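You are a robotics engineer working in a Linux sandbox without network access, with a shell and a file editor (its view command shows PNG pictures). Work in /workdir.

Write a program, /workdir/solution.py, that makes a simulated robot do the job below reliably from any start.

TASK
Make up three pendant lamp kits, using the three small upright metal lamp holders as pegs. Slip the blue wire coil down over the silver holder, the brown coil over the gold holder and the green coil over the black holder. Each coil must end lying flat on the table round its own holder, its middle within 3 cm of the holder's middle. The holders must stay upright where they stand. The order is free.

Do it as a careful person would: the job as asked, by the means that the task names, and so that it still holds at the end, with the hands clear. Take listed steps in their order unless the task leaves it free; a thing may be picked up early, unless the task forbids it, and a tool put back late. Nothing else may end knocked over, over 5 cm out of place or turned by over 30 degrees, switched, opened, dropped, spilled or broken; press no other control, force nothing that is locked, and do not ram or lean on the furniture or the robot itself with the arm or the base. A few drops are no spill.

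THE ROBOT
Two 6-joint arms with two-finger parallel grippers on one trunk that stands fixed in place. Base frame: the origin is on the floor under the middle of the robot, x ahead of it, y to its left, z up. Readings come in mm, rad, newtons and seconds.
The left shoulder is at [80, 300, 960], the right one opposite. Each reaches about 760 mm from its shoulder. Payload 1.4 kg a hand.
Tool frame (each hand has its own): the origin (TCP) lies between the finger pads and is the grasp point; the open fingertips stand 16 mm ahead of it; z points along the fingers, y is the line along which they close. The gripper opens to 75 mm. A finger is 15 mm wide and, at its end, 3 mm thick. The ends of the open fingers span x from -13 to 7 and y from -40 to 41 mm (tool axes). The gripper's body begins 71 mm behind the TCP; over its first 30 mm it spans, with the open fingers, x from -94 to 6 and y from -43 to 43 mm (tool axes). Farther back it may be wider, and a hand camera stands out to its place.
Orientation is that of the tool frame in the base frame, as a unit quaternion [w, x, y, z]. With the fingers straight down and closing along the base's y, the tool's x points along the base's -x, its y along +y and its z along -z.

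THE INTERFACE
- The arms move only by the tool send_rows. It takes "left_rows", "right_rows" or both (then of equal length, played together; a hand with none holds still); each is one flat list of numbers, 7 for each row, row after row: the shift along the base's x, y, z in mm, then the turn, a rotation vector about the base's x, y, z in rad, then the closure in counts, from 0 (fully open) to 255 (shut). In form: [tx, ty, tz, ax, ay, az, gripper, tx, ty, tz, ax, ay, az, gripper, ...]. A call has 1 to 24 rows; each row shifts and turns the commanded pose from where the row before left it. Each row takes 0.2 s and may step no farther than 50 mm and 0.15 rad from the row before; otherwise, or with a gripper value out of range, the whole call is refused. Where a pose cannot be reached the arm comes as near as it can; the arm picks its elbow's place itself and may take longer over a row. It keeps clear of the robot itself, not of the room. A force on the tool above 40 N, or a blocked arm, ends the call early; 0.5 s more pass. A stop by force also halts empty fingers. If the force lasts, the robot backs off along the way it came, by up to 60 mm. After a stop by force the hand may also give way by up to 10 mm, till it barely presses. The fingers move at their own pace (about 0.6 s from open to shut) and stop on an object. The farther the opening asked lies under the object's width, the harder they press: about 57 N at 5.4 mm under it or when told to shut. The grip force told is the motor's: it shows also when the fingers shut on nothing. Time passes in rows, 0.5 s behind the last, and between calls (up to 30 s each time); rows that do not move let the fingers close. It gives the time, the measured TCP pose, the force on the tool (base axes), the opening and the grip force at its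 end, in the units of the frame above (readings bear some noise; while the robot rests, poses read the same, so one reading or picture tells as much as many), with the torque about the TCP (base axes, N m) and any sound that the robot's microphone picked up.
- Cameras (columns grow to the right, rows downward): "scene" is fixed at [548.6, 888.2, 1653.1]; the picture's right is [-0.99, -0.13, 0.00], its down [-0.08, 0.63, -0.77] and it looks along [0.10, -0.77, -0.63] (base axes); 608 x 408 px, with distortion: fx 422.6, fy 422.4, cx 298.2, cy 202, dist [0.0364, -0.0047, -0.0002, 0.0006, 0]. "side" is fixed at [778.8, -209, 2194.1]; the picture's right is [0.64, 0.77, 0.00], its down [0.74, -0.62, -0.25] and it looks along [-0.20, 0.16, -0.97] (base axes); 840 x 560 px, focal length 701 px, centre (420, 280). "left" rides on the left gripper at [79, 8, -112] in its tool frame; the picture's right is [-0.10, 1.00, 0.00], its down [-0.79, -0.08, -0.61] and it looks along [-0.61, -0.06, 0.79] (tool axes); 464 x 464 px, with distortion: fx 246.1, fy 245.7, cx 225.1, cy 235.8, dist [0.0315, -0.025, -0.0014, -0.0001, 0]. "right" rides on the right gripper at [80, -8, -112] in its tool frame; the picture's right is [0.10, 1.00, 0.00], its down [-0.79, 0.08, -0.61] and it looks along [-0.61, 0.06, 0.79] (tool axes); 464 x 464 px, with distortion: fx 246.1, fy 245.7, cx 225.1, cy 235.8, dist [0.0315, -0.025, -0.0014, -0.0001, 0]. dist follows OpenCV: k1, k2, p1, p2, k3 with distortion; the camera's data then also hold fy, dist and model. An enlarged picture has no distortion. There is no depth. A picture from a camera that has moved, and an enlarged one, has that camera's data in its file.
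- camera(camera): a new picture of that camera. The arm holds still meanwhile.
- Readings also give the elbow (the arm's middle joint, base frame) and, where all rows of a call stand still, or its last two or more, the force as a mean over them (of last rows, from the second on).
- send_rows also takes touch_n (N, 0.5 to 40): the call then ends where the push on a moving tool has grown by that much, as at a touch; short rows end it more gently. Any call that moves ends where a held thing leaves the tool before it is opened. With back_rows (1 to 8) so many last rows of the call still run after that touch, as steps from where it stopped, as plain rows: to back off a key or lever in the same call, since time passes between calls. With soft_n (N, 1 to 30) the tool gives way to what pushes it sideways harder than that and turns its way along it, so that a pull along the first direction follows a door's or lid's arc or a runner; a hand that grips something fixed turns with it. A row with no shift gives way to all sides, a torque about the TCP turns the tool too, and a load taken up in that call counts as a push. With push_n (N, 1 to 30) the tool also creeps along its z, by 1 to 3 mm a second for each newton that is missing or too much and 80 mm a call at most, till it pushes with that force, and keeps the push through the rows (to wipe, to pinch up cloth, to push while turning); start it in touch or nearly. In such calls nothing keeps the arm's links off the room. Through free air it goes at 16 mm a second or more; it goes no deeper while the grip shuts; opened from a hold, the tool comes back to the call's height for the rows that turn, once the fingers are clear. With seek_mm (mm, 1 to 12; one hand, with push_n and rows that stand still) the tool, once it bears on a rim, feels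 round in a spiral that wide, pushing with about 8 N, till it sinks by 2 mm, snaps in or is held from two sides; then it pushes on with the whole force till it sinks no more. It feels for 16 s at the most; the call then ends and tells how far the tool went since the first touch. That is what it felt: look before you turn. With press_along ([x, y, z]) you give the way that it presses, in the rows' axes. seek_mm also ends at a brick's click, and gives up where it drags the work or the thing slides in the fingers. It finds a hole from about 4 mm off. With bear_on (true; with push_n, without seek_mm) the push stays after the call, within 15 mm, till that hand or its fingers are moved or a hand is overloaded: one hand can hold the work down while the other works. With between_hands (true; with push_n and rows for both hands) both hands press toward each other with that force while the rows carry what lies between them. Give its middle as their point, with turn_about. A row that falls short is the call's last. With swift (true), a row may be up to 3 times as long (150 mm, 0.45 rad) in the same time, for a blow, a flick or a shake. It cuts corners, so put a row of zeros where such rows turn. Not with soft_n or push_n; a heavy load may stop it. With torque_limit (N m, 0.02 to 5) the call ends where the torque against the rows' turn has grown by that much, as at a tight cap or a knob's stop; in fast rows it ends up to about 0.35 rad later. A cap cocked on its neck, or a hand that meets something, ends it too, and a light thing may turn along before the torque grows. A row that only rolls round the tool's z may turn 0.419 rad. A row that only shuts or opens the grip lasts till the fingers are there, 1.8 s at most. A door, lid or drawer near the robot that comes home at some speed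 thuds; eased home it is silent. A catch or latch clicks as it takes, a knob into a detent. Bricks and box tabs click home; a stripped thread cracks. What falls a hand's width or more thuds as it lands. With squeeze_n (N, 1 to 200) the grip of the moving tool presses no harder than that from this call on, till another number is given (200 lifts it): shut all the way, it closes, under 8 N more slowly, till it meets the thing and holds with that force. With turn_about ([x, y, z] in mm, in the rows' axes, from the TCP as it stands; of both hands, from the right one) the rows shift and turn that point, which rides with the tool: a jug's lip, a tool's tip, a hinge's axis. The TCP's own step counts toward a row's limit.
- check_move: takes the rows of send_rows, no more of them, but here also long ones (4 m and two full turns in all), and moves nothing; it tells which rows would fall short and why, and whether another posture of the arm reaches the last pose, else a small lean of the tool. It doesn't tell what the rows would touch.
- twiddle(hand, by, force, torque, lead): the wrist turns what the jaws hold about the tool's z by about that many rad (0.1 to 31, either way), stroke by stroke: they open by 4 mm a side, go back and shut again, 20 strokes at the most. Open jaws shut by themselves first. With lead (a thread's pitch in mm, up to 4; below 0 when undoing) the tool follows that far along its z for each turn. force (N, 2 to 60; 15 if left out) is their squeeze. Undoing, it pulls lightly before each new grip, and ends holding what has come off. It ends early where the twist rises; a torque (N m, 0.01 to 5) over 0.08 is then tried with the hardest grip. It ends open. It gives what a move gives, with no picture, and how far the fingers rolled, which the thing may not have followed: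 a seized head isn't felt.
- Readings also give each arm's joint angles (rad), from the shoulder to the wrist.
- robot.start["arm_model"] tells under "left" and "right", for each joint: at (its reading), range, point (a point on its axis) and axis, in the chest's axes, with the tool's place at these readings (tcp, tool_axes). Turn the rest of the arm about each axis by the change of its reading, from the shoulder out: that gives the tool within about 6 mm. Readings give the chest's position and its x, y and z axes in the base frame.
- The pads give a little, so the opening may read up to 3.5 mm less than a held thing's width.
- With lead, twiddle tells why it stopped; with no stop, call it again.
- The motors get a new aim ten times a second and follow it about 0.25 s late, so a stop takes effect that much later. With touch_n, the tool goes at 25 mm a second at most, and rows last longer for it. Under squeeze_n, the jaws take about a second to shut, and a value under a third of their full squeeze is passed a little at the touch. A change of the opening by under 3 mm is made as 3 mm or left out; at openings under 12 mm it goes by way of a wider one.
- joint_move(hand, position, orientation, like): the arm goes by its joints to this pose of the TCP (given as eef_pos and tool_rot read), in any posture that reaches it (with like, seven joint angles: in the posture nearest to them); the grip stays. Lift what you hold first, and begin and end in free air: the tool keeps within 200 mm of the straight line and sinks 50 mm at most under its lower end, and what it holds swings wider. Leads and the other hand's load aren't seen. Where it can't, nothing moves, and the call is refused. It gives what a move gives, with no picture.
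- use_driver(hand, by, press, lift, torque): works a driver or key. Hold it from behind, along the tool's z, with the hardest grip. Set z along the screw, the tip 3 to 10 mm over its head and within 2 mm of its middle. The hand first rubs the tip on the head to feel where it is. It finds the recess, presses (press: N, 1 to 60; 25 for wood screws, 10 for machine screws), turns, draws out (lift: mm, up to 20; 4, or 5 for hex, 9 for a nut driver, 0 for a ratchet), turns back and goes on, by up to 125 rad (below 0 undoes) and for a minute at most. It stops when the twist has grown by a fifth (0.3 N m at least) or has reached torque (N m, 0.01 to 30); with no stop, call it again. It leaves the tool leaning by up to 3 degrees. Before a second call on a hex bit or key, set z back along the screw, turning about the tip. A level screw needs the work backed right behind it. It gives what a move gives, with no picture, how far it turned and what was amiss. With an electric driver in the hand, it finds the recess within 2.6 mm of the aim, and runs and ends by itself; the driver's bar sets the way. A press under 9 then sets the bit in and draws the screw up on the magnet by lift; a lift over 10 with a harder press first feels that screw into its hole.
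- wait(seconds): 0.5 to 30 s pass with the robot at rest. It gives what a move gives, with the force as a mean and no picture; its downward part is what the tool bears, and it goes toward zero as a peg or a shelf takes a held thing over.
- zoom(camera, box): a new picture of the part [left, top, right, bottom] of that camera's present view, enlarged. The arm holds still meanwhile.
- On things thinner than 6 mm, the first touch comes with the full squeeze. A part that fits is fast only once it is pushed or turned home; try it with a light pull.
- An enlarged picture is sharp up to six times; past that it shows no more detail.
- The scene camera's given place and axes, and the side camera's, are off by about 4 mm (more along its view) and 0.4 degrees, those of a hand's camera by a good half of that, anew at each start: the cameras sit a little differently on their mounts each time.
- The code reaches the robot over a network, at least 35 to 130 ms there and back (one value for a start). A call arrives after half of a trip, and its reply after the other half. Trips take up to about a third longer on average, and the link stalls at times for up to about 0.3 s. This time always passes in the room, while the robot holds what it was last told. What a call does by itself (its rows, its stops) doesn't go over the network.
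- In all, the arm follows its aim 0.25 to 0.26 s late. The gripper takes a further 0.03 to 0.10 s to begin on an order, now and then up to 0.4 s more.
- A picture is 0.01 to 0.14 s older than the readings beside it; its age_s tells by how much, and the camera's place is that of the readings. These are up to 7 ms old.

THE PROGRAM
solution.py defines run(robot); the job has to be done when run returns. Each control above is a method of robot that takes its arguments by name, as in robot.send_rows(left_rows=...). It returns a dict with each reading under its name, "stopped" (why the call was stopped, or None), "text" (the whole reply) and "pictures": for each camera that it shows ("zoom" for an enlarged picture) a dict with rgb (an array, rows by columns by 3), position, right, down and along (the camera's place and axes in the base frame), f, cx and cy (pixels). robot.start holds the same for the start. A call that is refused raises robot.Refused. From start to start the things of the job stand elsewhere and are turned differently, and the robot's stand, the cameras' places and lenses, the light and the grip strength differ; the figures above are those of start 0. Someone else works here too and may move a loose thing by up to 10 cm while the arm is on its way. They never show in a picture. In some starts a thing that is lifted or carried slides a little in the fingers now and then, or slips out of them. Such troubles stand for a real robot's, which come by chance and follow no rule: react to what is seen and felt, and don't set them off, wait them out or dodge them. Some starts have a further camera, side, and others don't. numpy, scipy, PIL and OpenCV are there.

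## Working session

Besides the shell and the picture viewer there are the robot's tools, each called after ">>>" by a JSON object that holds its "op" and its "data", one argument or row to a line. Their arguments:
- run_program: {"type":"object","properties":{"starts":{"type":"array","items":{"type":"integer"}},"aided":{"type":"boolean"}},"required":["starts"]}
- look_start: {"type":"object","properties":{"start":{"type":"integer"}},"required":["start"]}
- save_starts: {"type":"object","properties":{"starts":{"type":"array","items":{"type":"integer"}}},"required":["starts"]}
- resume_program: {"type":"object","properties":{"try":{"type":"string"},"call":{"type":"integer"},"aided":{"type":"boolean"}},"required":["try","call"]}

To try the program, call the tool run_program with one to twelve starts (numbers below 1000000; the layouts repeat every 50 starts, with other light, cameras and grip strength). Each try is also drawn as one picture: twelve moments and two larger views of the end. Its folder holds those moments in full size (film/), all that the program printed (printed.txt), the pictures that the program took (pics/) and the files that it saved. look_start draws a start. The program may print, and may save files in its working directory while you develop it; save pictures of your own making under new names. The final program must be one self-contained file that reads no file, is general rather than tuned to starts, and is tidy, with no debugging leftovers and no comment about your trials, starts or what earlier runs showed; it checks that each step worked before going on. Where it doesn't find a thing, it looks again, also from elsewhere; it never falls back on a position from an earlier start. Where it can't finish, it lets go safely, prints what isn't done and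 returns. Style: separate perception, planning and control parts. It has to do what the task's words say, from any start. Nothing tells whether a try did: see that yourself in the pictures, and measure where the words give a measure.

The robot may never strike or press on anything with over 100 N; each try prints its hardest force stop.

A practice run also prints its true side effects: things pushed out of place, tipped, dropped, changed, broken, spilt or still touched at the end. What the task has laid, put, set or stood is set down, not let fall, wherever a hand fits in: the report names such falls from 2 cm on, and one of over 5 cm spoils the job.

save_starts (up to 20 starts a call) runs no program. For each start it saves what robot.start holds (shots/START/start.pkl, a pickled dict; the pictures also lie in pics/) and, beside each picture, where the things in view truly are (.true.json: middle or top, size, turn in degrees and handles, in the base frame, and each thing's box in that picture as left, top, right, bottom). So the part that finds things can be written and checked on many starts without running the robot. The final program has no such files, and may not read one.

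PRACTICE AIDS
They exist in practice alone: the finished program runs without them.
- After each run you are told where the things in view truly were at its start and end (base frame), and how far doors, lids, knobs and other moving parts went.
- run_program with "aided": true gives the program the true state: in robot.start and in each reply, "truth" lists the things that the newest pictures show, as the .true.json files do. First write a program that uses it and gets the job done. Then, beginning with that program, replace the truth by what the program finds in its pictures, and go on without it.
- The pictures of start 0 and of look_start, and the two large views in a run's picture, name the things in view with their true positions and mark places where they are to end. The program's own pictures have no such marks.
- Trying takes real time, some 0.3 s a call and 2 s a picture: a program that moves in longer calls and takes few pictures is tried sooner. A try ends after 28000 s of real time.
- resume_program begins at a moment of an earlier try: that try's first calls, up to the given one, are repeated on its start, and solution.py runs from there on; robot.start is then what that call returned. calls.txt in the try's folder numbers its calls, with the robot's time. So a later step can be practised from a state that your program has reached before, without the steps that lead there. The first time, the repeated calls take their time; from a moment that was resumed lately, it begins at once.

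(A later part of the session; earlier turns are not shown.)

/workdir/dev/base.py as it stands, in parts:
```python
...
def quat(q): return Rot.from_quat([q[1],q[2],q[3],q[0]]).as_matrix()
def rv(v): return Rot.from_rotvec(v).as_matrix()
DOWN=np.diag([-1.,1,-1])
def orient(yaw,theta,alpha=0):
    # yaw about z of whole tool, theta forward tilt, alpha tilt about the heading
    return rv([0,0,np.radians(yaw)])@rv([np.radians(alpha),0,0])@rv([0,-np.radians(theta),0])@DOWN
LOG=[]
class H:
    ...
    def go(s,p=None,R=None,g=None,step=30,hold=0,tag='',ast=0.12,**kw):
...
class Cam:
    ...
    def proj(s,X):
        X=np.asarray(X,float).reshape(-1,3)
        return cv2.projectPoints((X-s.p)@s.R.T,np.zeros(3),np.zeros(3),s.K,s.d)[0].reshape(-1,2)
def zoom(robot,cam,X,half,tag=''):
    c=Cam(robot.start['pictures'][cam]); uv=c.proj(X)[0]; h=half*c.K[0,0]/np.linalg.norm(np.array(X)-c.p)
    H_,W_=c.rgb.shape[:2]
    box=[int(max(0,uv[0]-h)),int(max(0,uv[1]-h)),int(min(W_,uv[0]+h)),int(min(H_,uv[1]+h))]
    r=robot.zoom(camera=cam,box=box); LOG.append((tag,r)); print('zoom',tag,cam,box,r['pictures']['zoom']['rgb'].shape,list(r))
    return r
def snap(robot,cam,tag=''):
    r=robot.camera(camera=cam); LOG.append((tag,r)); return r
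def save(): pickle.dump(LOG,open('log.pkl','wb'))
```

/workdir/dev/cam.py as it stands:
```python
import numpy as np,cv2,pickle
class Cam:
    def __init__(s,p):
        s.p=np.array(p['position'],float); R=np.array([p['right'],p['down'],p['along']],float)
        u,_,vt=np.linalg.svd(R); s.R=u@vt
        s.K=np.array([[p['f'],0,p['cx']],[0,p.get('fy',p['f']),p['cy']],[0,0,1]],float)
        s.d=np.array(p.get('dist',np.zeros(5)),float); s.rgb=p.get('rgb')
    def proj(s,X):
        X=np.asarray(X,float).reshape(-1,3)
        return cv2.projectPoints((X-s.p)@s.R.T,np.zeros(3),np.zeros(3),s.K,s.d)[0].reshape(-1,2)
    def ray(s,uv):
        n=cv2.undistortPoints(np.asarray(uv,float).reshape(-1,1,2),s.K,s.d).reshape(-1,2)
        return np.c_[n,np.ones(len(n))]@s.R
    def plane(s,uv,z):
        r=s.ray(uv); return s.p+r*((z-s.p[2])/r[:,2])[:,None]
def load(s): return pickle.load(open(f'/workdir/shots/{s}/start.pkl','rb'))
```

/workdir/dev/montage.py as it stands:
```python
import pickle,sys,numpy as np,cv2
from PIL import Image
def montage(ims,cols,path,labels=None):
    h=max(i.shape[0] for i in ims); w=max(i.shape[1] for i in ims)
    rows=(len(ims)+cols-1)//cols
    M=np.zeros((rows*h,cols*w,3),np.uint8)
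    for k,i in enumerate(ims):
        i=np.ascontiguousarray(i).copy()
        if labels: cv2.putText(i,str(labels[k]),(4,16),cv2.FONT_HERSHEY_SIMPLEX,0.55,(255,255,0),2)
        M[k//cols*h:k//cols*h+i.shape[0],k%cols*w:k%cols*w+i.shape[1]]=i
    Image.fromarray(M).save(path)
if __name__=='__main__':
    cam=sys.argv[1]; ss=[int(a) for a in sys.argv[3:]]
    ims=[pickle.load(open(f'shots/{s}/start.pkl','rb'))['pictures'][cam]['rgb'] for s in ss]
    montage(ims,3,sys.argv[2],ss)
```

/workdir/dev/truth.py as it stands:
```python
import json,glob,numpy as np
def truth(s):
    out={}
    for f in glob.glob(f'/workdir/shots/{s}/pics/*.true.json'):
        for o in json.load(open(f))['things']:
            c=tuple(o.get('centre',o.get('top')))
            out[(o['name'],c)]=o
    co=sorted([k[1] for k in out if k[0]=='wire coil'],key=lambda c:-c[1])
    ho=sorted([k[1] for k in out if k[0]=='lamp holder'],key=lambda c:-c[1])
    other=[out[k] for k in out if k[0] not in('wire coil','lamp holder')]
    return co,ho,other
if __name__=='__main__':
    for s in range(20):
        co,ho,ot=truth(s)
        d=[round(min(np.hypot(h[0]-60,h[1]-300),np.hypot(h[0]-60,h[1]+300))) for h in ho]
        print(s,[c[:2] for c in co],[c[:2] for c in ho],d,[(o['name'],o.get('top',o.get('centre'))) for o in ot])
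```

View /workdir/dev/v.png

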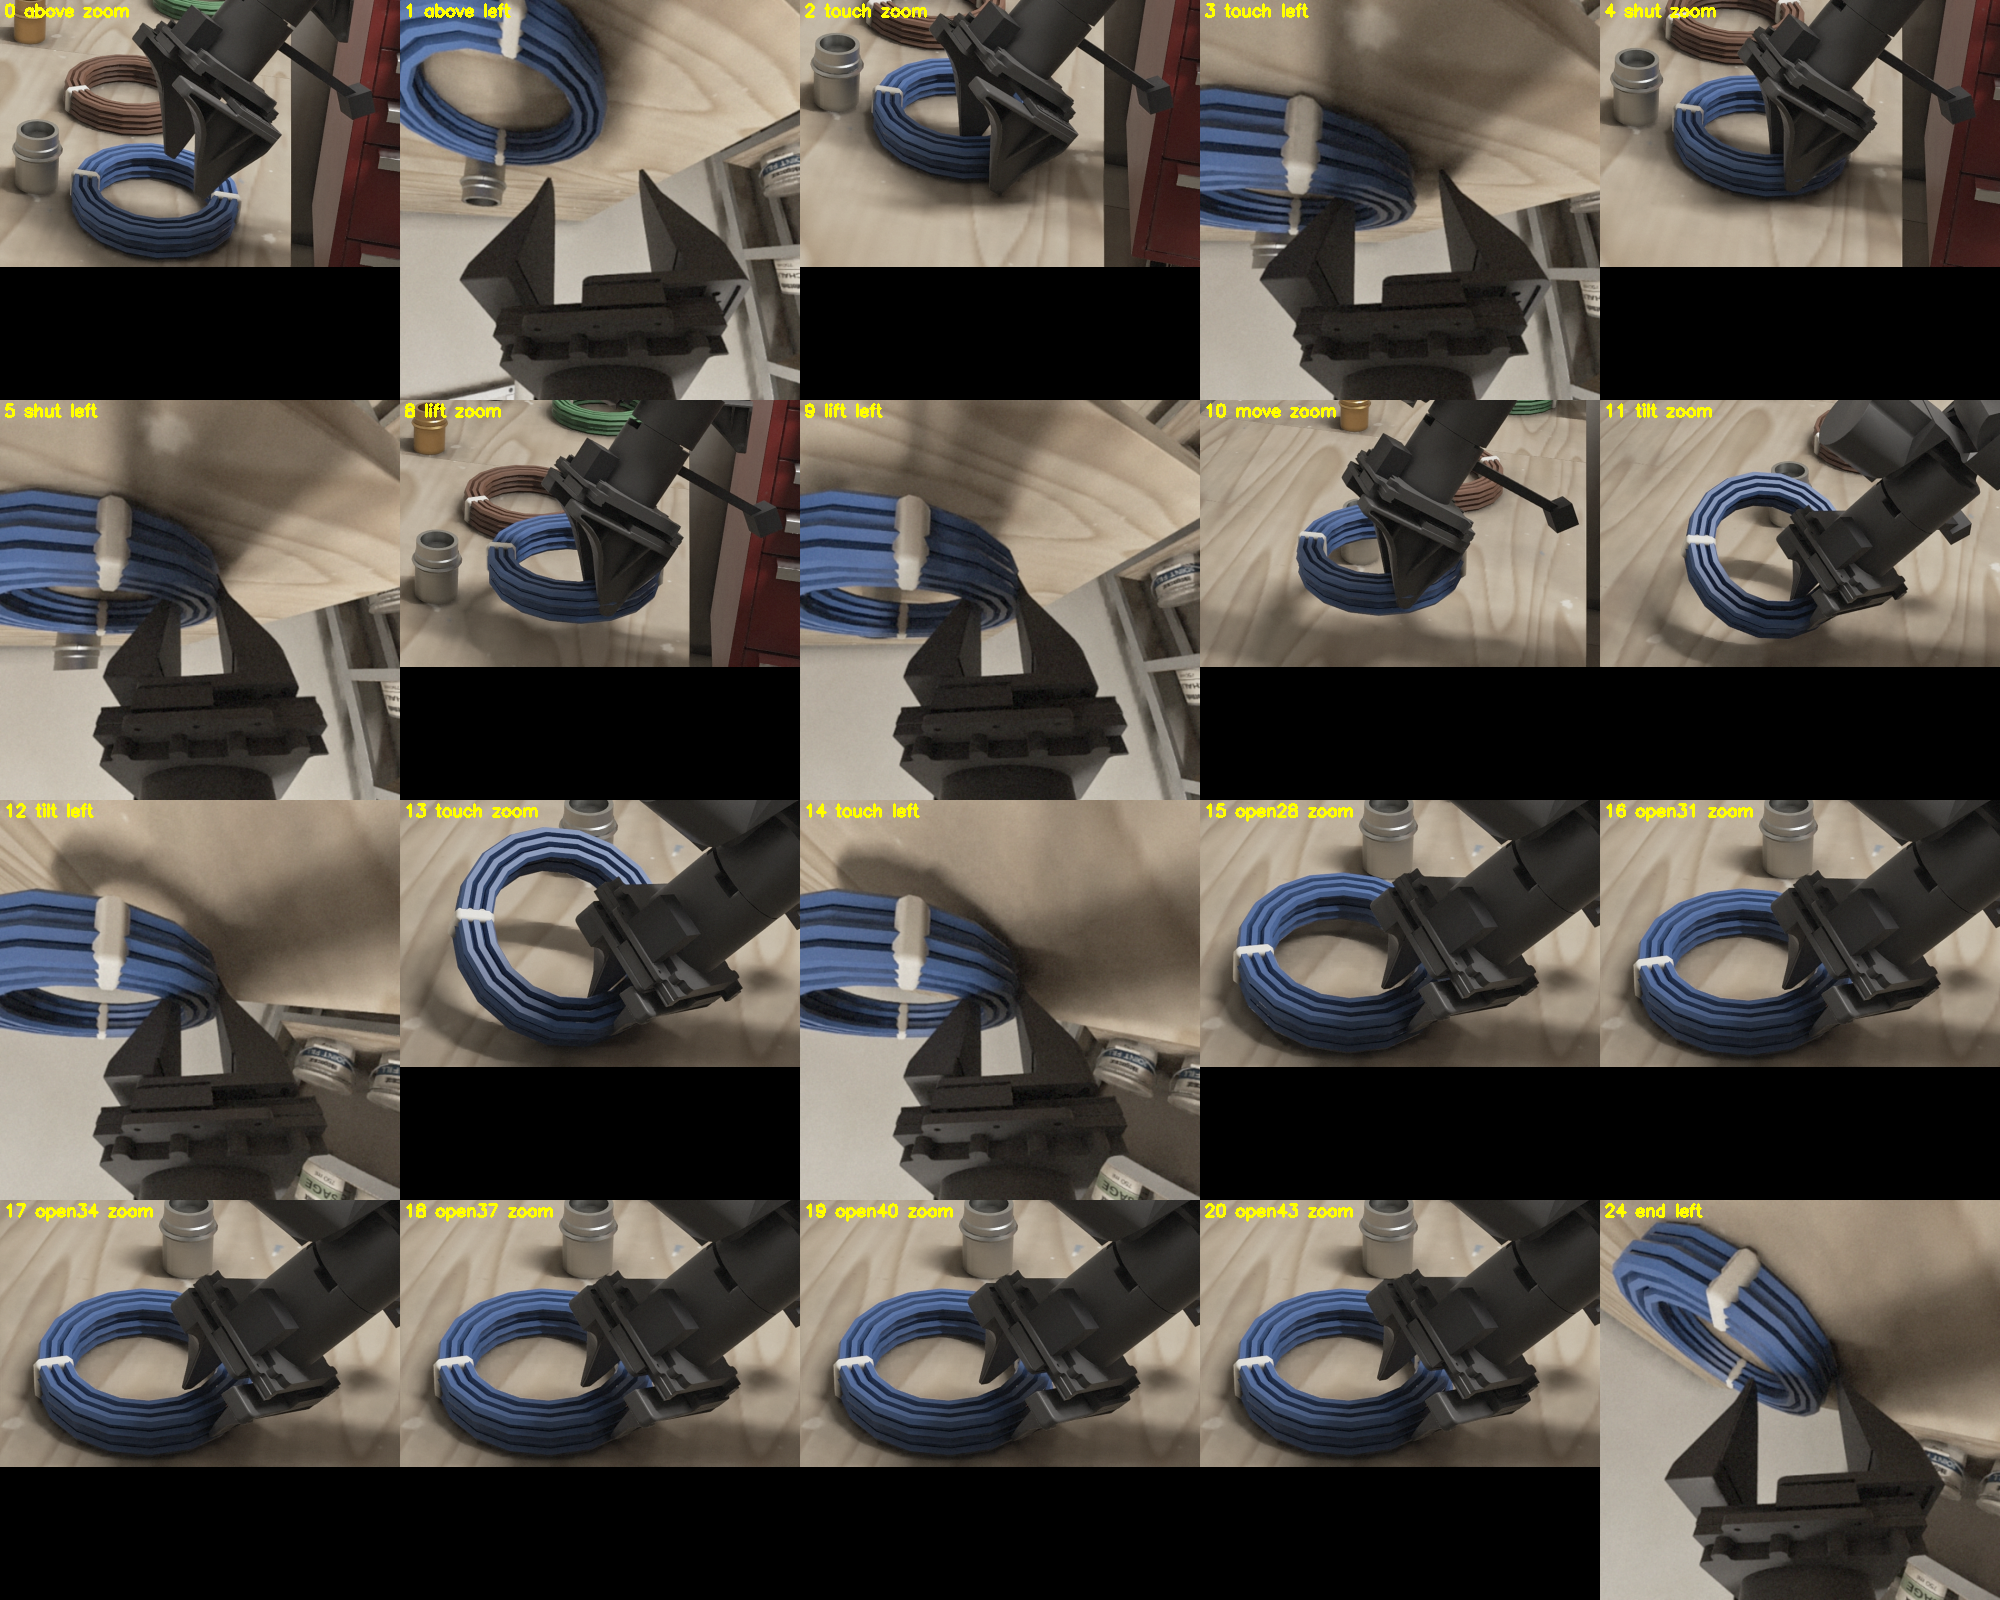

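```bash
cd /workdir/dev && python3 -c "
import pickle
L=pickle.load(open('../runs/004_start1/log.pkl','rb'))
for t,r in L:
    if r.get('stopped'): print(t,r['stopped']); print([k for k in r]); print(r['text'][:900])
"
cat > kin.py <<'E'
import numpy as np
from base import *
class Kin:
    def __init__(s,start,name):
        m=start['arm_model'][name]; o=np.array(start['chest position'])
        s.m=m; s.o=o
        s.idx=[0,1,3,4,5,6]
        s.P=np.array(m['point'])[s.idx]+o; s.A=np.array(m['axis'])[s.idx]; s.A/=np.linalg.norm(s.A,axis=1)[:,None]
        s.at=np.array(m['at'])[s.idx]; s.rng=np.array(m['range'])[s.idx]
        s.tcp=np.array(m['tcp'])+o; s.R0=np.array(m['tool_axes']).T
    def fk(s,q):
        R=np.eye(3); t=np.zeros(3)
        for P,A,a in zip(s.P,s.A,np.array(q)-s.at):
            Ri=rv(A*a); t=t+R@(P-Ri@P); R=R@Ri
        return R@s.tcp+t,R@s.R0
if __name__=='__main__':
    L=pickle.load(open('../runs/004_start1/log.pkl','rb'))
    for n in('left','right'):
        K=Kin(L[0][1],n)
        print(K.P,K.A,K.at,K.rng,sep='\n')
        print('links',np.linalg.norm(np.diff(K.P,axis=0),axis=1), 'tool frame pts',(K.P[3:]-K.tcp)@K.R0)
    K=Kin(L[0][1],'left')
    for t,r in L[1:30]:
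        if 'left_joint angles' in r:
            p,R=K.fk(np.array(r['left_joint angles'])[K.idx]); print(t,p-r['left_eef_pos'],np.degrees(Rot.from_matrix(R@quat(r['left_tool_rot']).T).as_rotvec()))
E
python3 kin.py
```

```text
touch stopped in row 14 (left hand): the force on the tool changed by as much as was asked; the commanded pose now lies on the row's line, as far along as the tool got
['stopped', 'text', 'time', 'left_eef_pos', 'left_tool_rot', 'left_wrist_force', 'left_ft_torque', 'left_finger_gap', 'left_grasp_force', 'left_joint angles', 'left_elbow', 'right_eef_pos', 'right_tool_rot', 'right_wrist_force', 'right_ft_torque', 'right_finger_gap', 'right_grasp_force', 'right_joint angles', 'right_elbow', "left joints allow a turn about the tool's z of", 'chest position', 'chest axes', 'stopped in row 14 (left hand)', 'truth', 'pictures']
time: 28.3
left_eef_pos: [559.5, 418.7, 897.5]
left_tool_rot: [0.334, -0.474, 0.808, -0.107]
left_wrist_force: [0.0, 0.1, 0.6]
left_ft_torque: [0.07, 0.16, 0.04]
left_finger_gap: 23.9
left_grasp_force: 57.9
left_joint angles: [-0.312, 0.496, 0.0, 1.698, 0.232, 1.511, 0.771]
left_elbow: [199.1, 345.0, 1192.2]
right_eef_pos: [307.0, -301.7, 884.6]
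right_tool_rot: [0.003, 0.0, 1.0, 0.0]
right_wrist_force: [-0.2, -0.2, -0.1]
right_ft_torque: [0.0, 0.0, 0.0]
right_finger_gap: 74.9
right_grasp_force: 0.0
right_joint angles: [-0.005, 0.136, 0.0, 2.065, 0.932, 1.571, -0.005]
right_elbow: [116.0, -300.0, 1221.9]
left joints allow a turn about the tool's z of: [2.967, -1.222]
chest position: [0.1, 0.1, 960.1]
chest axes: [[1.0, 0.0, 0.0], [0.0, 1.0, 0.0], [0.0, 0.0, 1.0]]
stopped in row 14 (left hand): the force on the tool changed by as much as was asked; the commanded pose now lies on the row's 
[[  60.1  300.1  919.2]
 [  80.1  300.2  960.1]
 [ 116.4  300.4 1221.6]
 [ 349.6  301.7 1125.5]
 [ 388.6  301.9 1051.3]
 [ 348.9  301.9 1016.2]]
[[ 0.    0.   -1.  ]
 [-0.01  1.    0.  ]
 [-0.01  1.    0.  ]
 [-0.01  1.    0.  ]
 [ 1.    0.01 -0.01]
 [ 0.01 -0.01  1.  ]]
[-0.01  0.14  2.06  0.95  1.58 -0.01]
[[-2.58  3.02]
 [-1.54  2.06]
 [ 0.03  3.05]
 [-1.54  1.54]
 [ 0.03  3.11]
 [-2.06  2.06]]
links [ 45.53 264.01 252.23  83.83  52.99] tool frame pts [[ -43.98    0.45 -240.27]
 [ -83.42    0.22 -166.3 ]
 [ -43.93    0.03 -130.97]]
[[  60.1 -299.9  919.2]
 [  80.1 -300.   960.1]
 [ 116.2 -300.1 1221.6]
 [ 349.3 -301.3 1125.4]
 [ 389.4 -301.5 1051.7]
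 [ 350.1 -301.3 1016.1]]
[[ 0.    0.    1.  ]
 [ 0.    1.    0.  ]
 [ 0.    1.    0.  ]
 [ 0.    1.    0.  ]
 [-1.    0.   -0.01]
 [ 0.01 -0.   -1.  ]]
[-0.    0.14  2.07  0.93  1.57 -0.  ]
[[-2.58  3.02]
 [-1.54  2.06]
 [ 0.03  3.05]
 [-1.54  1.54]
 [ 0.03  3.11]
 [-2.06  2.06]]
links [ 45.53 263.98 252.17  83.9   53.03] tool frame pts [[ -43.91   -0.03 -240.3 ]
 [ -83.49   -0.18 -166.32]
 [ -43.93    0.03 -130.99]]
up [ 0.31 -0.05  0.38] [-0.05 -0.15 -0.  ]
above [ 0.24 -0.21  0.48] [-0.02  0.06 -0.07]
low [0.47 0.07 0.95] [-0.07 -0.13  0.01]
touch [ 0.38 -0.16  0.15] [-0.05 -0.09 -0.12]
still [-0.27  0.23 -0.44] [ 0.06  0.02 -0.06]
up10 [0.12 0.08 0.75] [ 0.   -0.09  0.02]
up5 [0.54 0.17 0.95] [ 0.04 -0.11 -0.04]
shut [ 0.49 -0.11  0.92] [-0.03 -0.1   0.08]
lift [ 0.07 -0.3  -0.32] [-0.04 -0.01 -0.04]
lift [ 0.08 -0.06  0.14] [ 0.   -0.01 -0.06]
move [ 0.32 -0.12  0.23] [-0.08 -0.01 -0.02]
tilt [ 0.11 -0.13  0.47] [-0.06  0.04  0.08]
touch [ 0.38 -0.02  0.13] [ 0.05 -0.06 -0.02]
open28 [ 0.39 -0.15  0.8 ] [-0.01 -0.06  0.02]
```

```bash
cd /workdir/dev && cat > geo.py <<'E'
from base import *
import cam as C
from montage import montage
L=pickle.load(open('../runs/003_start1/log.pkl','rb')); st=L[0][1]
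L2=pickle.load(open('../runs/004_start1/log.pkl','rb'))
p=st['pictures']['left']; c=C.Cam(p); P=np.array(st['left_eef_pos']); R=quat(st['left_tool_rot'])
print('mount',(c.p-P)@R,c.R@R)
for uv in [(167,208),(293,195),(50,325),(432,327),(106,312),(165,352),(385,330),(340,258),(120,265)]:
    r=c.ray(uv)[0]@R; o=(c.p-P)@R
    print(uv,[(o+r*(x-o[0])/r[0]).round(1) for x in (7,12)])
def model(gap):
    pts=[]
    for s in(1,-1):
        h=gap/2
        pts+= [(7,s*h,16),(-13,s*h,16),(7,s*(h+3),16),(7,s*(h+36),-62),(7,s*h,-62),(-50,s*(h+36),-62),(-94,s*(h+14),-62),(-94,s*h,-62),(-40,s*h,-20)]
        pts+=[(6,s*43,-71),(-94,s*43,-71),(6,s*43,-101),(-94,s*43,-101)]
    pts+=[(79,8,-112),(-44,0,-166),(-44,0,-240),(-115,0,-166)]
    return np.array(pts,float)
ims=[]
def ov(LL,tags):
  last=None
  for t,r in LL:
    if 'left_eef_pos' in r: last=r
    if 'zoom' in r.get('pictures',{}) and t in tags:
        p=dict(r['pictures']['zoom'])
        for a in('right','down','along'): p[a]=st['pictures']['side'][a]
        c=C.Cam(p); im=((p['rgb']/255.)**0.55*255).astype(np.uint8)
        X=model(last['left_finger_gap'])@quat(last['left_tool_rot']).T+last['left_eef_pos']+[6,0,2]
        for k,uv in enumerate(c.proj(X)):
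            cv2.circle(im,tuple(int(v) for v in uv),3,(255,0,0) if k<13 else (0,255,0),-1)
        ims.append(im)
ov(L,['grip']); ov(L2,['above','move','open56'])
montage(ims,2,'v.png')
E
python3 geo.py
```

```text
mount [  79.98    7.28 -112.28] [[-0.1   1.   -0.  ]
 [-0.79 -0.08 -0.61]
 [-0.61 -0.06  0.79]]
(167, 208) [array([  7. , -34.6,  14.4]), array([ 12. , -31.8,   5.7])]
(293, 195) [array([ 7. , 40.2, 17. ]), array([12. , 37.9,  8.2])]
(50, 325) [array([  7. , -62.6, -61.6]), array([ 12. , -57.8, -65.1])]
(432, 327) [array([  7. ,  62.6, -70.1]), array([ 12. ,  58.8, -73. ])]
(106, 312) [array([  7. , -43.6, -57.5]), array([ 12. , -40.2, -61.3])]
(165, 352) [array([  7. , -18.5, -73.7]), array([ 12. , -16.7, -76.4])]
(385, 330) [array([  7. ,  48.9, -70.2]), array([ 12. ,  46. , -73.1])]
(340, 258) [array([  7. ,  47.2, -38. ]), array([ 12. ,  44.5, -43.1])]
(120, 265) [array([  7. , -47. , -32.7]), array([ 12. , -43.3, -38.2])]
```

View /workdir/dev/v.png

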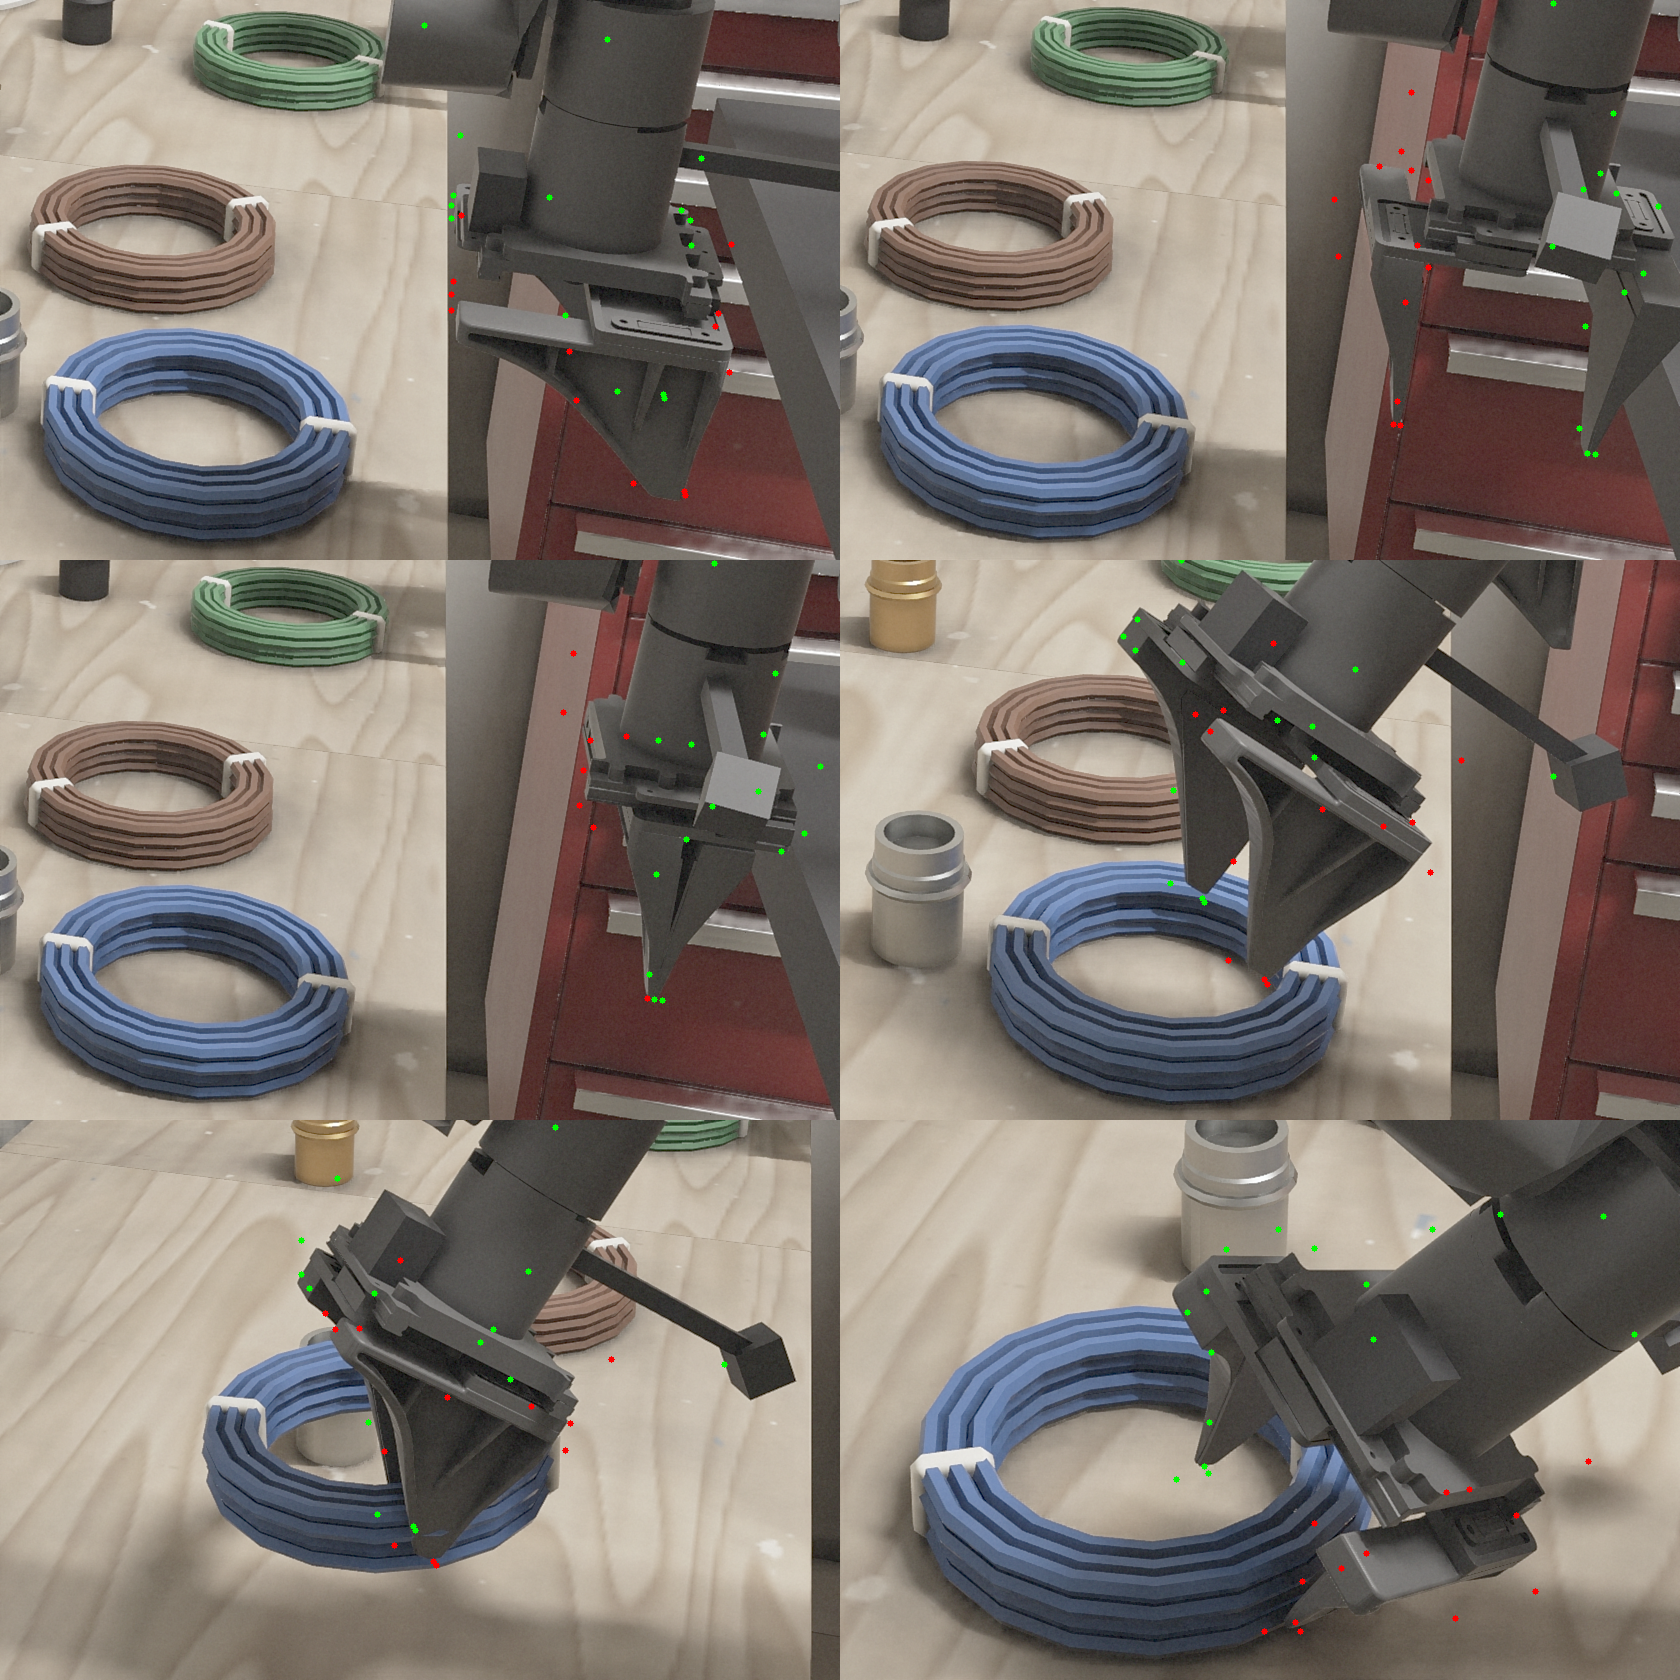

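```bash
cd /workdir/dev && cat > reach.py <<'E'
from base import *
import itertools
def ik(p,R,base=np.array([60.,0,960])):
    z=R[:,2]; W=p-166.3*z-43.9*R[:,0]-base
    az=np.arctan2(W[1],W[0]); f=np.array([np.cos(az),np.sin(az),0]); n=np.array([-f[1],f[0],0])
    d=z-(z@n)*n; d/=np.linalg.norm(d)
    J=W-74*d; r=J@f-20; h=J[2]; D=np.hypot(r,h)
    a5=np.cross(n,d); roll=np.arctan2(np.cross(a5,R[:,0])@z,a5@R[:,0])
    return D,np.degrees(np.arcsin(z@n)),np.degrees(roll),np.degrees(np.arctan2(d@f,-d[2]))
def hull(gap):
    h=gap/2; P=[]
    for s in(1,-1): P+=[(7,s*(h+25),-62,0),(7,s*(h+25),-70,0),(-90,s*(h+22),-62,0),(6,s*43,-71,0),(6,s*43,-101,0),(-94,s*43,-71,0)]
    P+=[(85,8,-120,16),(-44,0,-130,30),(-44,0,-166,30)]
    return np.array(P,float)
H=hull(48)
for al in [0,10,20,30,35,40,45,50,55]:
  out=[]
  for th in [0,15,25,30,35,40,45]:
    best=None
    for yaw in range(-10,110,5):
        R=orient(yaw,th,-al); Rc=orient(yaw,0,-al)@DOWN; inw=orient(yaw,0,0)@DOWN@[0,-1,0]
        htcp=16*np.cos(np.radians(th))+7*np.sin(np.radians(th))+2
        rel=Rc@np.array([0,-13,htcp])   # tcp from the outer foot edge
        clear=((H[:,:3]@R.T)[:,2]+rel[2]-H[:,3]).min()
        lo,hi=400,900
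        for _ in range(12):
            m=(lo+hi)/2; p=np.array([60+m,0,880])-77*inw+rel
            if ik(p,R)[0]<508: lo=m
            else: hi=m
        if best is None or lo>best[0]: best=(lo,yaw,clear,ik(p,R))
    out.append(f'{th}:{best[0]:.0f} y{best[1]} c{best[2]:.0f} r{best[3][2]:.0f}')
  print(al,' | '.join(out))
E
python3 reach.py
```

```text
0 0:568 y105 c80 r-102 | 15:561 y70 c77 r-67 | 25:586 y45 c73 r-40 | 30:604 y40 c65 r-34 | 35:623 y35 c53 r-28 | 40:643 y30 c40 r-22 | 45:663 y25 c27 r-17
10 0:613 y105 c73 r-103 | 15:606 y80 c70 r-78 | 25:623 y60 c65 r-57 | 30:635 y55 c62 r-51 | 35:650 y45 c52 r-41 | 40:667 y45 c40 r-40 | 45:683 y40 c27 r-35
20 0:659 y105 c63 r-103 | 15:654 y85 c60 r-84 | 25:666 y70 c56 r-69 | 30:675 y60 c53 r-58 | 35:686 y55 c50 r-53 | 40:698 y50 c38 r-48 | 45:710 y50 c26 r-48
30 0:705 y105 c51 r-103 | 15:703 y85 c49 r-84 | 25:710 y75 c45 r-75 | 30:716 y70 c42 r-71 | 35:724 y65 c39 r-66 | 40:732 y60 c35 r-61 | 45:741 y55 c24 r-57
35 0:728 y100 c45 r-97 | 15:726 y85 c43 r-85 | 25:732 y75 c39 r-76 | 30:737 y70 c36 r-72 | 35:743 y65 c33 r-67 | 40:750 y60 c30 r-63 | 45:757 y55 c22 r-59
40 0:749 y100 c38 r-97 | 15:749 y85 c36 r-85 | 25:753 y75 c33 r-77 | 30:757 y70 c30 r-73 | 35:762 y70 c27 r-73 | 40:767 y65 c24 r-69 | 45:772 y60 c20 r-65
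45 0:770 y100 c31 r-96 | 15:770 y85 c29 r-85 | 25:774 y80 c26 r-82 | 30:777 y75 c24 r-78 | 35:780 y70 c21 r-74 | 40:784 y65 c18 r-70 | 45:787 y60 c15 r-67
50 0:789 y100 c24 r-96 | 15:790 y90 c22 r-90 | 25:793 y80 c19 r-83 | 30:795 y75 c17 r-79 | 35:797 y70 c15 r-76 | 40:799 y65 c12 r-72 | 45:801 y65 c9 r-72
55 0:807 y100 c16 r-95 | 15:808 y90 c15 r-90 | 25:810 y80 c12 r-84 | 30:811 y75 c10 r-80 | 35:812 y75 c8 r-81 | 40:813 y70 c6 r-78 | 45:814 y65 c3 r-74
```

```bash
cd /workdir/dev && cat > col.py <<'E'
from cam import *
from truth import truth
np.set_printoptions(precision=2,suppress=True,linewidth=200)
G={1:(727,-127),2:(729,29),4:(663,-10),6:(688,-8),7:(734,51),8:(774,-38),10:(718,-28),11:(692,25),12:(701,-95),13:(767,-93),14:(689,12),15:(678,-1),16:(646,4),18:(821,-104)}
def feat(v):
    v=np.log(v.astype(float)+4); return np.c_[v[:,0]-v[:,1],v[:,1]-v[:,2],v.mean(1)]
def samp(c,X):
    uv=np.round(c.proj(X)).astype(int); h,w=c.rgb.shape[:2]
    ok=(uv[:,0]>=0)&(uv[:,0]<w)&(uv[:,1]>=0)&(uv[:,1]<h); uv=uv[ok]
    return c.rgb[uv[:,1],uv[:,0]]
rng=np.random.default_rng(0)
for s in range(0,20):
  d=load(s); co,ho,ot=truth(s)
  for cn in ['scene','side'][:1+(s%4==0)]:
    c=Cam(d['pictures'][cn])
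    T=feat(samp(c,np.c_[rng.uniform(450,800,2000),rng.uniform(-400,400,2000),np.full(2000,880)])); t=np.median(T,0)
    a=np.linspace(0,6.28,100); out=[]
    for k in co:
        out.append(np.median(feat(samp(c,np.c_[k[0]+65*np.cos(a),k[1]+65*np.sin(a),np.full(100,900)])),0)-t)
    for k in ho+([G[s]] if s in G else []):
        out.append(np.median(feat(samp(c,np.array([k[0],k[1],911])+rng.normal(0,7,(100,3)))),0)-t)
    print(s,cn[:2],t,np.percentile(T-t,[15,85],axis=0).T.ravel()[:4],*out)
E
python3 col.py
```

```text
0 sc [0.14 0.2  4.78] [-0.04  0.04 -0.03  0.05] [-0.38 -0.55 -0.46] [ 0.25  0.06 -0.92] [-0.52  0.25 -0.94] [-0.03 -0.03 -0.51] [ 0.25  0.44 -0.69] [-0.04 -0.09 -1.75]
0 si [0.11 0.17 5.05] [-0.03  0.03 -0.02  0.03] [-0.27 -0.45 -0.29] [ 0.09 -0.05 -0.42] [-0.44  0.19 -0.74] [-0.1  -0.14  0.32] [-0.07  0.16  0.37] [-0.07 -0.13 -1.21]
1 sc [0.16 0.19 4.8 ] [-0.02  0.03 -0.02  0.04] [-0.4  -0.62 -1.02] [ 0.29  0.08 -1.23] [-0.5   0.27 -1.11] [-0.01  0.   -0.59] [-0.06 -0.12 -1.63] [ 0.22  0.42 -0.84]
2 sc [0.13 0.17 4.93] [-0.02  0.03 -0.02  0.03] [-0.3  -0.53 -0.91] [ 0.23  0.07 -0.99] [-0.41  0.17 -0.86] [-0.03 -0.03 -0.46] [-0.06 -0.12 -1.41] [ 0.26  0.42 -0.64]
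3 sc [0.12 0.19 4.92] [-0.02  0.03 -0.03  0.03] [-0.37 -0.55 -0.85] [ 0.22  0.04 -1.05] [-0.46  0.24 -1.29] [-0.03 -0.03 -0.56] [ 0.24  0.45 -0.78]
4 sc [0.1  0.15 4.89] [-0.03  0.03 -0.03  0.04] [-0.27 -0.46 -0.51] [ 0.21  0.03 -0.77] [-0.5   0.22 -0.66] [-0.09 -0.14  0.14] [-0.05 -0.06 -1.87] [ 0.21  0.4  -0.46]
4 si [0.11 0.18 4.85] [-0.21  0.04 -0.03  0.12] [-0.36 -0.55 -0.65] [ 0.27  0.09 -1.07] [-0.5   0.27 -0.89] [-0.01 -0.   -0.47] [-0.06 -0.09 -1.7 ] [ 0.24  0.47 -0.68]
5 sc [0.12 0.18 4.93] [-0.06  0.02 -0.05  0.03] [-0.36 -0.57 -0.94] [-0.05 -0.08  0.01] [-0.4   0.18 -1.16] [-0.01  0.01 -0.5 ] [ 0.24  0.42 -0.74] [-0.05 -0.09 -1.79]
6 sc [0.14 0.2  4.87] [-0.03  0.03 -0.04  0.03] [-0.39 -0.59 -1.09] [ 0.23  0.06 -0.84] [-0.24  0.07 -1.25] [-0.03 -0.04 -0.41] [ 0.24  0.42 -0.79]
7 sc [0.13 0.24 4.97] [-0.03  0.03 -0.03  0.04] [-0.33 -0.53 -0.58] [ 0.21  0.04 -0.74] [-0.46  0.2  -0.79] [ 0.25  0.42 -0.78]
8 sc [0.1  0.14 4.88] [-0.03  0.02 -0.03  0.03] [-0.37 -0.57 -0.63] [ 0.2   0.02 -0.77] [-0.38  0.12 -0.57] [-0.02 -0.01 -0.51] [-0.06 -0.11 -1.5 ] [ 0.26  0.48 -0.82]
8 si [0.12 0.17 4.89] [-0.08  0.03 -0.09  0.04] [-0.39 -0.59 -0.94] [ 0.16  0.   -1.08] [-0.24  0.03 -0.92] [-0.   -0.   -0.46] [-0.03 -0.09 -1.65] [ 0.24  0.45 -0.69]
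9 sc [0.17 0.18 4.81] [-0.02  0.03 -0.02  0.03] [-0.39 -0.61 -0.69] [ 0.2   0.02 -0.76] [-0.42  0.12 -0.48] [-0.05 -0.07 -0.48] [ 0.23  0.44 -0.59]
10 sc [0.13 0.19 4.92] [-0.02  0.03 -0.03  0.03] [-0.11 -0.17 -0.49] [ 0.24  0.05 -0.99] [-0.38  0.15 -1.01] [-0.02 -0.01 -0.56] [ 0.26  0.44 -0.67]
11 sc [0.16 0.23 4.94] [-0.02  0.03 -0.03  0.04] [-0.23 -0.42 -0.72] [ 0.24  0.05 -0.8 ] [-0.48  0.24 -0.79] [-0.08 -0.1  -0.21] [-0.06 -0.07 -1.6 ] [ 0.24  0.4  -0.57]
12 sc [0.1  0.17 4.84] [-0.02  0.02 -0.02  0.03] [-0.33 -0.52 -0.82] [ 0.18  0.04 -0.84] [-0.37  0.12 -0.55] [-0.01 -0.01 -0.54] [-0.06 -0.12 -1.31] [ 0.24  0.44 -0.7 ]
12 si [0.14 0.2  4.89] [-0.03  0.1  -0.04  0.06] [-0.29 -0.52 -1.68] [ 0.18  0.01 -0.96] [-0.4   0.2  -1.12] [-0.02 -0.01 -0.57] [-0.03 -0.08 -1.71] [ 0.23  0.41 -0.74]
13 sc [0.13 0.21 4.93] [-0.03  0.02 -0.03  0.03] [-0.42 -0.59 -0.66] [-0.06 -0.09 -0.13] [-0.53  0.25 -0.91] [-0.03 -0.04 -0.44] [-0.02 -0.11 -1.67] [ 0.25  0.42 -0.67]
14 sc [0.12 0.18 4.87] [-0.02  0.02 -0.02  0.03] [-0.28 -0.49 -1.3 ] [ 0.22  0.07 -1.08] [-0.42  0.22 -0.94] [ 0.01 -0.   -1.75] [ 0.23  0.44 -0.7 ]
15 sc [0.13 0.19 4.85] [-0.02  0.02 -0.02  0.03] [-0.23 -0.47 -0.78] [ 0.16  0.01 -0.71] [-0.4   0.17 -1.03] [-0.07 -0.09 -0.49] [-0.07 -0.13 -1.23] [ 0.19  0.4  -0.47]
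16 sc [0.09 0.17 4.87] [-0.03  0.03 -0.03  0.03] [-0.34 -0.55 -0.58] [ 0.22  0.04 -0.78] [-0.46  0.22 -0.67] [-0.1  -0.13  0.24] [-0.04 -0.13 -1.78] [ 0.23  0.38 -0.56]
16 si [0.11 0.18 4.86] [-0.05  0.03 -0.05  0.04] [-0.38 -0.55 -0.42] [ 0.22  0.03 -0.72] [-0.47  0.21 -0.73] [-0.01 -0.   -0.52] [-0.06 -0.12 -1.8 ] [ 0.25  0.45 -0.73]
17 sc [0.11 0.17 4.96] [-0.02  0.02 -0.02  0.03] [-0.39 -0.59 -0.65] [ 0.22  0.05 -0.85] [-0.32  0.13 -1.27] [-0.03 -0.03 -0.42] [ 0.25  0.42 -0.61] [-0.05 -0.1  -1.56]
18 sc [0.14 0.19 4.91] [-0.02  0.03 -0.02  0.03] [-0.39 -0.58 -0.76] [ 0.2   0.01 -0.78] [-0.43  0.18 -0.75] [-0.03 -0.04 -0.38] [-0.07 -0.13 -1.28] [ 0.22  0.37 -0.87]
19 sc [0.12 0.18 4.97] [-0.02  0.02 -0.02  0.03] [-0.4  -0.59 -0.58] [ 0.2   0.02 -0.77] [-0.44  0.17 -0.7 ] [-0.04 -0.05 -0.33] [-0.06 -0.13 -1.32]
```

```bash
cd /workdir/dev && cat > kin2.py <<'E'
from base import *
UP=np.array([0,0,1.])
def unit(v): return v/np.linalg.norm(v,axis=-1,keepdims=True)
def dot(a,b): return np.sum(a*b,axis=-1)
class Chain:
    def __init__(s,start,name):
        m=start['arm_model'][name]; real=[0,1,3,4,5,6]
        pts=np.array(m['point'])[real]+start['chest position']
        tcp=np.array(m['tcp'])+start['chest position']; R=np.array(m['tool_axes']).T
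        s.root=np.array([pts[0,0],pts[0,1],pts[1,2]])
        s.offset=np.linalg.norm(pts[1]-s.root); s.upper=np.linalg.norm(pts[2]-pts[1]); s.fore=np.linalg.norm(pts[3]-pts[2])
        w=(pts[4]-tcp)@R; s.wrist=np.array([((pts[5]-tcp)@R)[0],0,w[2]]); s.link=w[2]-((pts[3]-tcp)@R)[2]
        a,_=s.inverse(tcp,R); ax=s.frames(a)[1]; sg=np.sign(dot(ax,np.array(m['axis'])[real]))
        s.limits=np.sort(a[:,None]+sg[:,None]*(np.array(m['range'])[real]-np.array(m['at'])[real][:,None]),axis=1)
    def inverse(s,p,R):
        z=R[...,2]; W=p+R@s.wrist-s.root
        yaw=np.arctan2(W[...,1],W[...,0]); f=np.stack([np.cos(yaw),np.sin(yaw),0*yaw],-1); n=np.cross(UP,f)
        pitch=np.arctan2(-z[...,2],dot(z,f)); swing=np.arcsin(np.clip(dot(z,n),-1,1))
        r=dot(W,f)-s.offset-s.link*np.cos(pitch); h=W[...,2]+s.link*np.sin(pitch); D=np.hypot(r,h)
        bend=np.arccos(np.clip((D*D-s.upper**2-s.fore**2)/(2*s.upper*s.fore),-1,1))
        sh=np.arctan2(-h,r)-np.arctan2(s.fore*np.sin(bend),s.upper+s.fore*np.cos(bend))
        under=-f*np.sin(pitch)[...,None]-UP*np.cos(pitch)[...,None]
        roll=np.arctan2(dot(np.cross(under,R[...,0]),z),dot(under,R[...,0]))
        return np.stack([yaw,sh,bend,pitch-sh-bend,swing,roll],-1),s.upper+s.fore-D
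    def frames(s,a):
        f=np.array([np.cos(a[0]),np.sin(a[0]),0]); n=np.cross(UP,f)
        way=lambda t:f*np.cos(t)-UP*np.sin(t)
        t=np.cumsum(a[1:4]); P=[s.root,s.root+s.offset*f]
        for l,ti in zip((s.upper,s.fore,s.link),t): P.append(P[-1]+l*way(ti))
        under=way(t[2]+np.pi/2); z=way(t[2])*np.cos(a[4])+n*np.sin(a[4]); x=rv(z*a[5])@under
        R=np.stack([x,np.cross(z,x),z],1)
        return np.array(P+[P[-1]]),np.array([UP,n,n,n,-under,z]),P[-1]-R@s.wrist,R
if __name__=='__main__':
    L=pickle.load(open('../runs/004_start1/log.pkl','rb'))
    K=Chain(L[0][1],'left'); print(vars(K)); print(np.degrees(Chain(L[0][1],'right').limits.T))
    y=np.radians(30); g=np.array([508,239,880.])+65*np.array([-np.sin(y),np.cos(y),0])
    cm=[('above',g+[0,0,90],orient(30,35),None),('low',g+[0,0,30],orient(30,35),None),('lift',g+[0,0,60],orient(30,35),[489,246,910]),('lift',g+[0,0,100],orient(30,35),[492,246,949]),('move',np.array([560,400,990.]),orient(30,35),[578,348,965]),('tilt',np.array([580,420,960.]),orient(50,35,-35),[604,388,949])]
    it=iter([(t,r) for t,r in L if 'left_eef_pos' in r])
    for tag,p,R,c in cm:
        r=next(r for t,r in it if t==tag)
        a,_=K.inverse(np.array(r['left_eef_pos']),quat(r['left_tool_rot'])); b,_=K.inverse(p,R); P,A,pp,RR=K.frames(a)
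        print(tag,'fk',pp-r['left_eef_pos'],abs(RR-quat(r['left_tool_rot'])).max().round(5),'a',np.degrees(a),'sag',np.degrees(a-b), None if c is None else dot(A,np.cross(c-P,-UP))/1000)
E
python3 kin2.py
```

```text
{'root': array([ 60.1, 300.1, 960.1]), 'offset': np.float64(20.00024999843751), 'upper': np.float64(264.0075377711779), 'fore': np.float64(252.2283489221622), 'wrist': array([ -43.93,    0.  , -166.3 ]), 'link': np.float64(73.97104000000004), 'limits': array([[-3.02,  2.58],
       [-3.11,  0.49],
       [-0.21,  2.81],
       [-1.3 ,  1.78],
       [-1.54,  1.54],
       [-2.06,  2.06]])}
[[-148.01 -177.99  -11.77  -74.24  -88.   -118.  ]
 [ 172.99   28.01  161.23  101.76   88.    118.  ]]
above fk [0. 0. 0.] 0.0 a [ -5.1  -77.77  82.85  55.39  18.75 -29.73] sag [ 0.31 -0.38  0.45  0.12 -0.66  0.49] None
low fk [0. 0. 0.] 0.0 a [ -5.15 -75.04  92.46  42.31  18.75 -29.68] sag [ 0.27 -0.29 -0.58  0.31 -0.66  0.54] None
lift fk [-0.  0.  0.] 0.0 a [ -5.31 -74.5   89.79  51.03  19.13 -29.8 ] sag [ 0.11  1.94  1.67  2.42 -0.29  0.42] [0.   0.41 0.34 0.1  0.01 0.03]
lift fk [0. 0. 0.] 0.0 a [ -5.33 -75.39  81.95  59.77  19.22 -29.68] sag [ 0.09  2.14  1.64  2.25 -0.19  0.54] [0.   0.42 0.35 0.1  0.01 0.03]
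move fk [0. 0. 0.] 0.0 a [  8.8  -56.58  52.35  65.83  12.88 -17.01] sag [-0.09  0.57  2.36  1.82  0.96  0.54] [0.   0.5  0.35 0.1  0.03 0.03]
tilt fk [-0. -0.  0.] 0.0 a [ 17.83 -62.22  78.58  34.19  -3.51 -44.19] sag [-0.22  2.73  0.52  4.92  1.95  1.53] [0.   0.52 0.4  0.16 0.06 0.05]
```

```bash
cd /workdir && cat > dev/p3.py <<'E'
def tool_pose(c,beta,s,th,al,up):
    Rr=rv([0,0,beta])@rv([0,-al,0])
    y=np.array([s,0,0.]); z=np.array([0,-s*np.sin(th),-np.cos(th)]); G=np.stack([np.cross(y,z),y,z],1)
    foot=np.array([c[0],c[1],880+up])-79*np.array([np.cos(beta),np.sin(beta),0])
    return foot+Rr@[14,0,19],Rr@G
def tiles(robot,cam,nx,ny):
    c=Cam(robot.start['pictures'][cam]); H_,W_=c.rgb.shape[:2]
    for y in np.linspace(-330,260,ny):
        X=np.array([[x,y+dy,z] for x in(380,860) for dy in(-170,170) for z in(880,942)]); uv=c.proj(X)
        lo=np.maximum(uv.min(0),0); hi=np.minimum(uv.max(0),[W_,H_])
        if (hi-lo).min()<10: continue
        r=robot.zoom(camera=cam,box=[int(v) for v in(*lo,*hi)]); LOG.append(('tile_'+cam,r))
def run(robot):
    A={'left':H(robot,'left'),'right':H(robot,'right')}
    LOG.append(('start',robot.start))
    rng=np.random.default_rng(int(robot.start['pictures']['scene']['f']*10))
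    for a in A.values(): a.go([a.p[0],a.p[1],1000],tag='up'); a.home=(a.p,a.R)
    for cam in('scene','side'):
        if cam in robot.start['pictures']:
            r=snap(robot,cam,'wide'); tiles(robot,cam,1,3)
    co=sorted([o['centre'] for o in robot.start['truth'] if o['name']=='wire coil'],key=lambda c:-c[1])
    for n,cs in(('left',[co[0]]+([co[1]] if co[1][1]>-20 else [])),('right',[co[2]]+([co[1]] if co[1][1]<=-20 else []))):
        a=A[n]; K=Chain(robot.start,n)
        for c in cs:
            az=np.arctan2(c[1]-K.root[1],c[0]-K.root[0]); s=int(rng.choice([-1,1]))
            for k in range(3):
                for _ in range(300):
                    th=np.radians(rng.uniform(0,35)); al=np.radians([0,0,rng.uniform(15,40)][k]) if _<200 else 0.3; be=az+s*np.radians(rng.uniform(0,60))
                    if k==1 and _==0: s=-s; continue
                    p,R=tool_pose(c,be,s,th,al,80); q,slack=K.inverse(p,R)
                    if slack>8 and (q>K.limits[:,0]+.05).all() and (q<K.limits[:,1]-.05).all(): break
                else: continue
                if k==1: a.go((a.p+p)/2-[60*np.cos(az),60*np.sin(az),-5],orient(np.degrees(az),25),step=45,ast=.14,tag='mid')
                a.go(p,R,g=50,step=45,ast=.14,tag='hover'); a.last['cmd']=(n,p,R)
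                r=snap(robot,n,'hover'); r['state']=a.last; r['coil']=c
            a.go(a.p*[0,0,1]+[c[0]-100,c[1],10],orient(np.degrees(az),25),step=45,ast=.14,tag='mid')
        a.go(*a.home,step=45,ast=.14,tag='home')
    save()
E
(cat dev/base.py; sed -n '2,/^if __name__/p' dev/kin2.py | head -n -1; cat dev/p3.py) > solution.py
```

```text
(no output)
```

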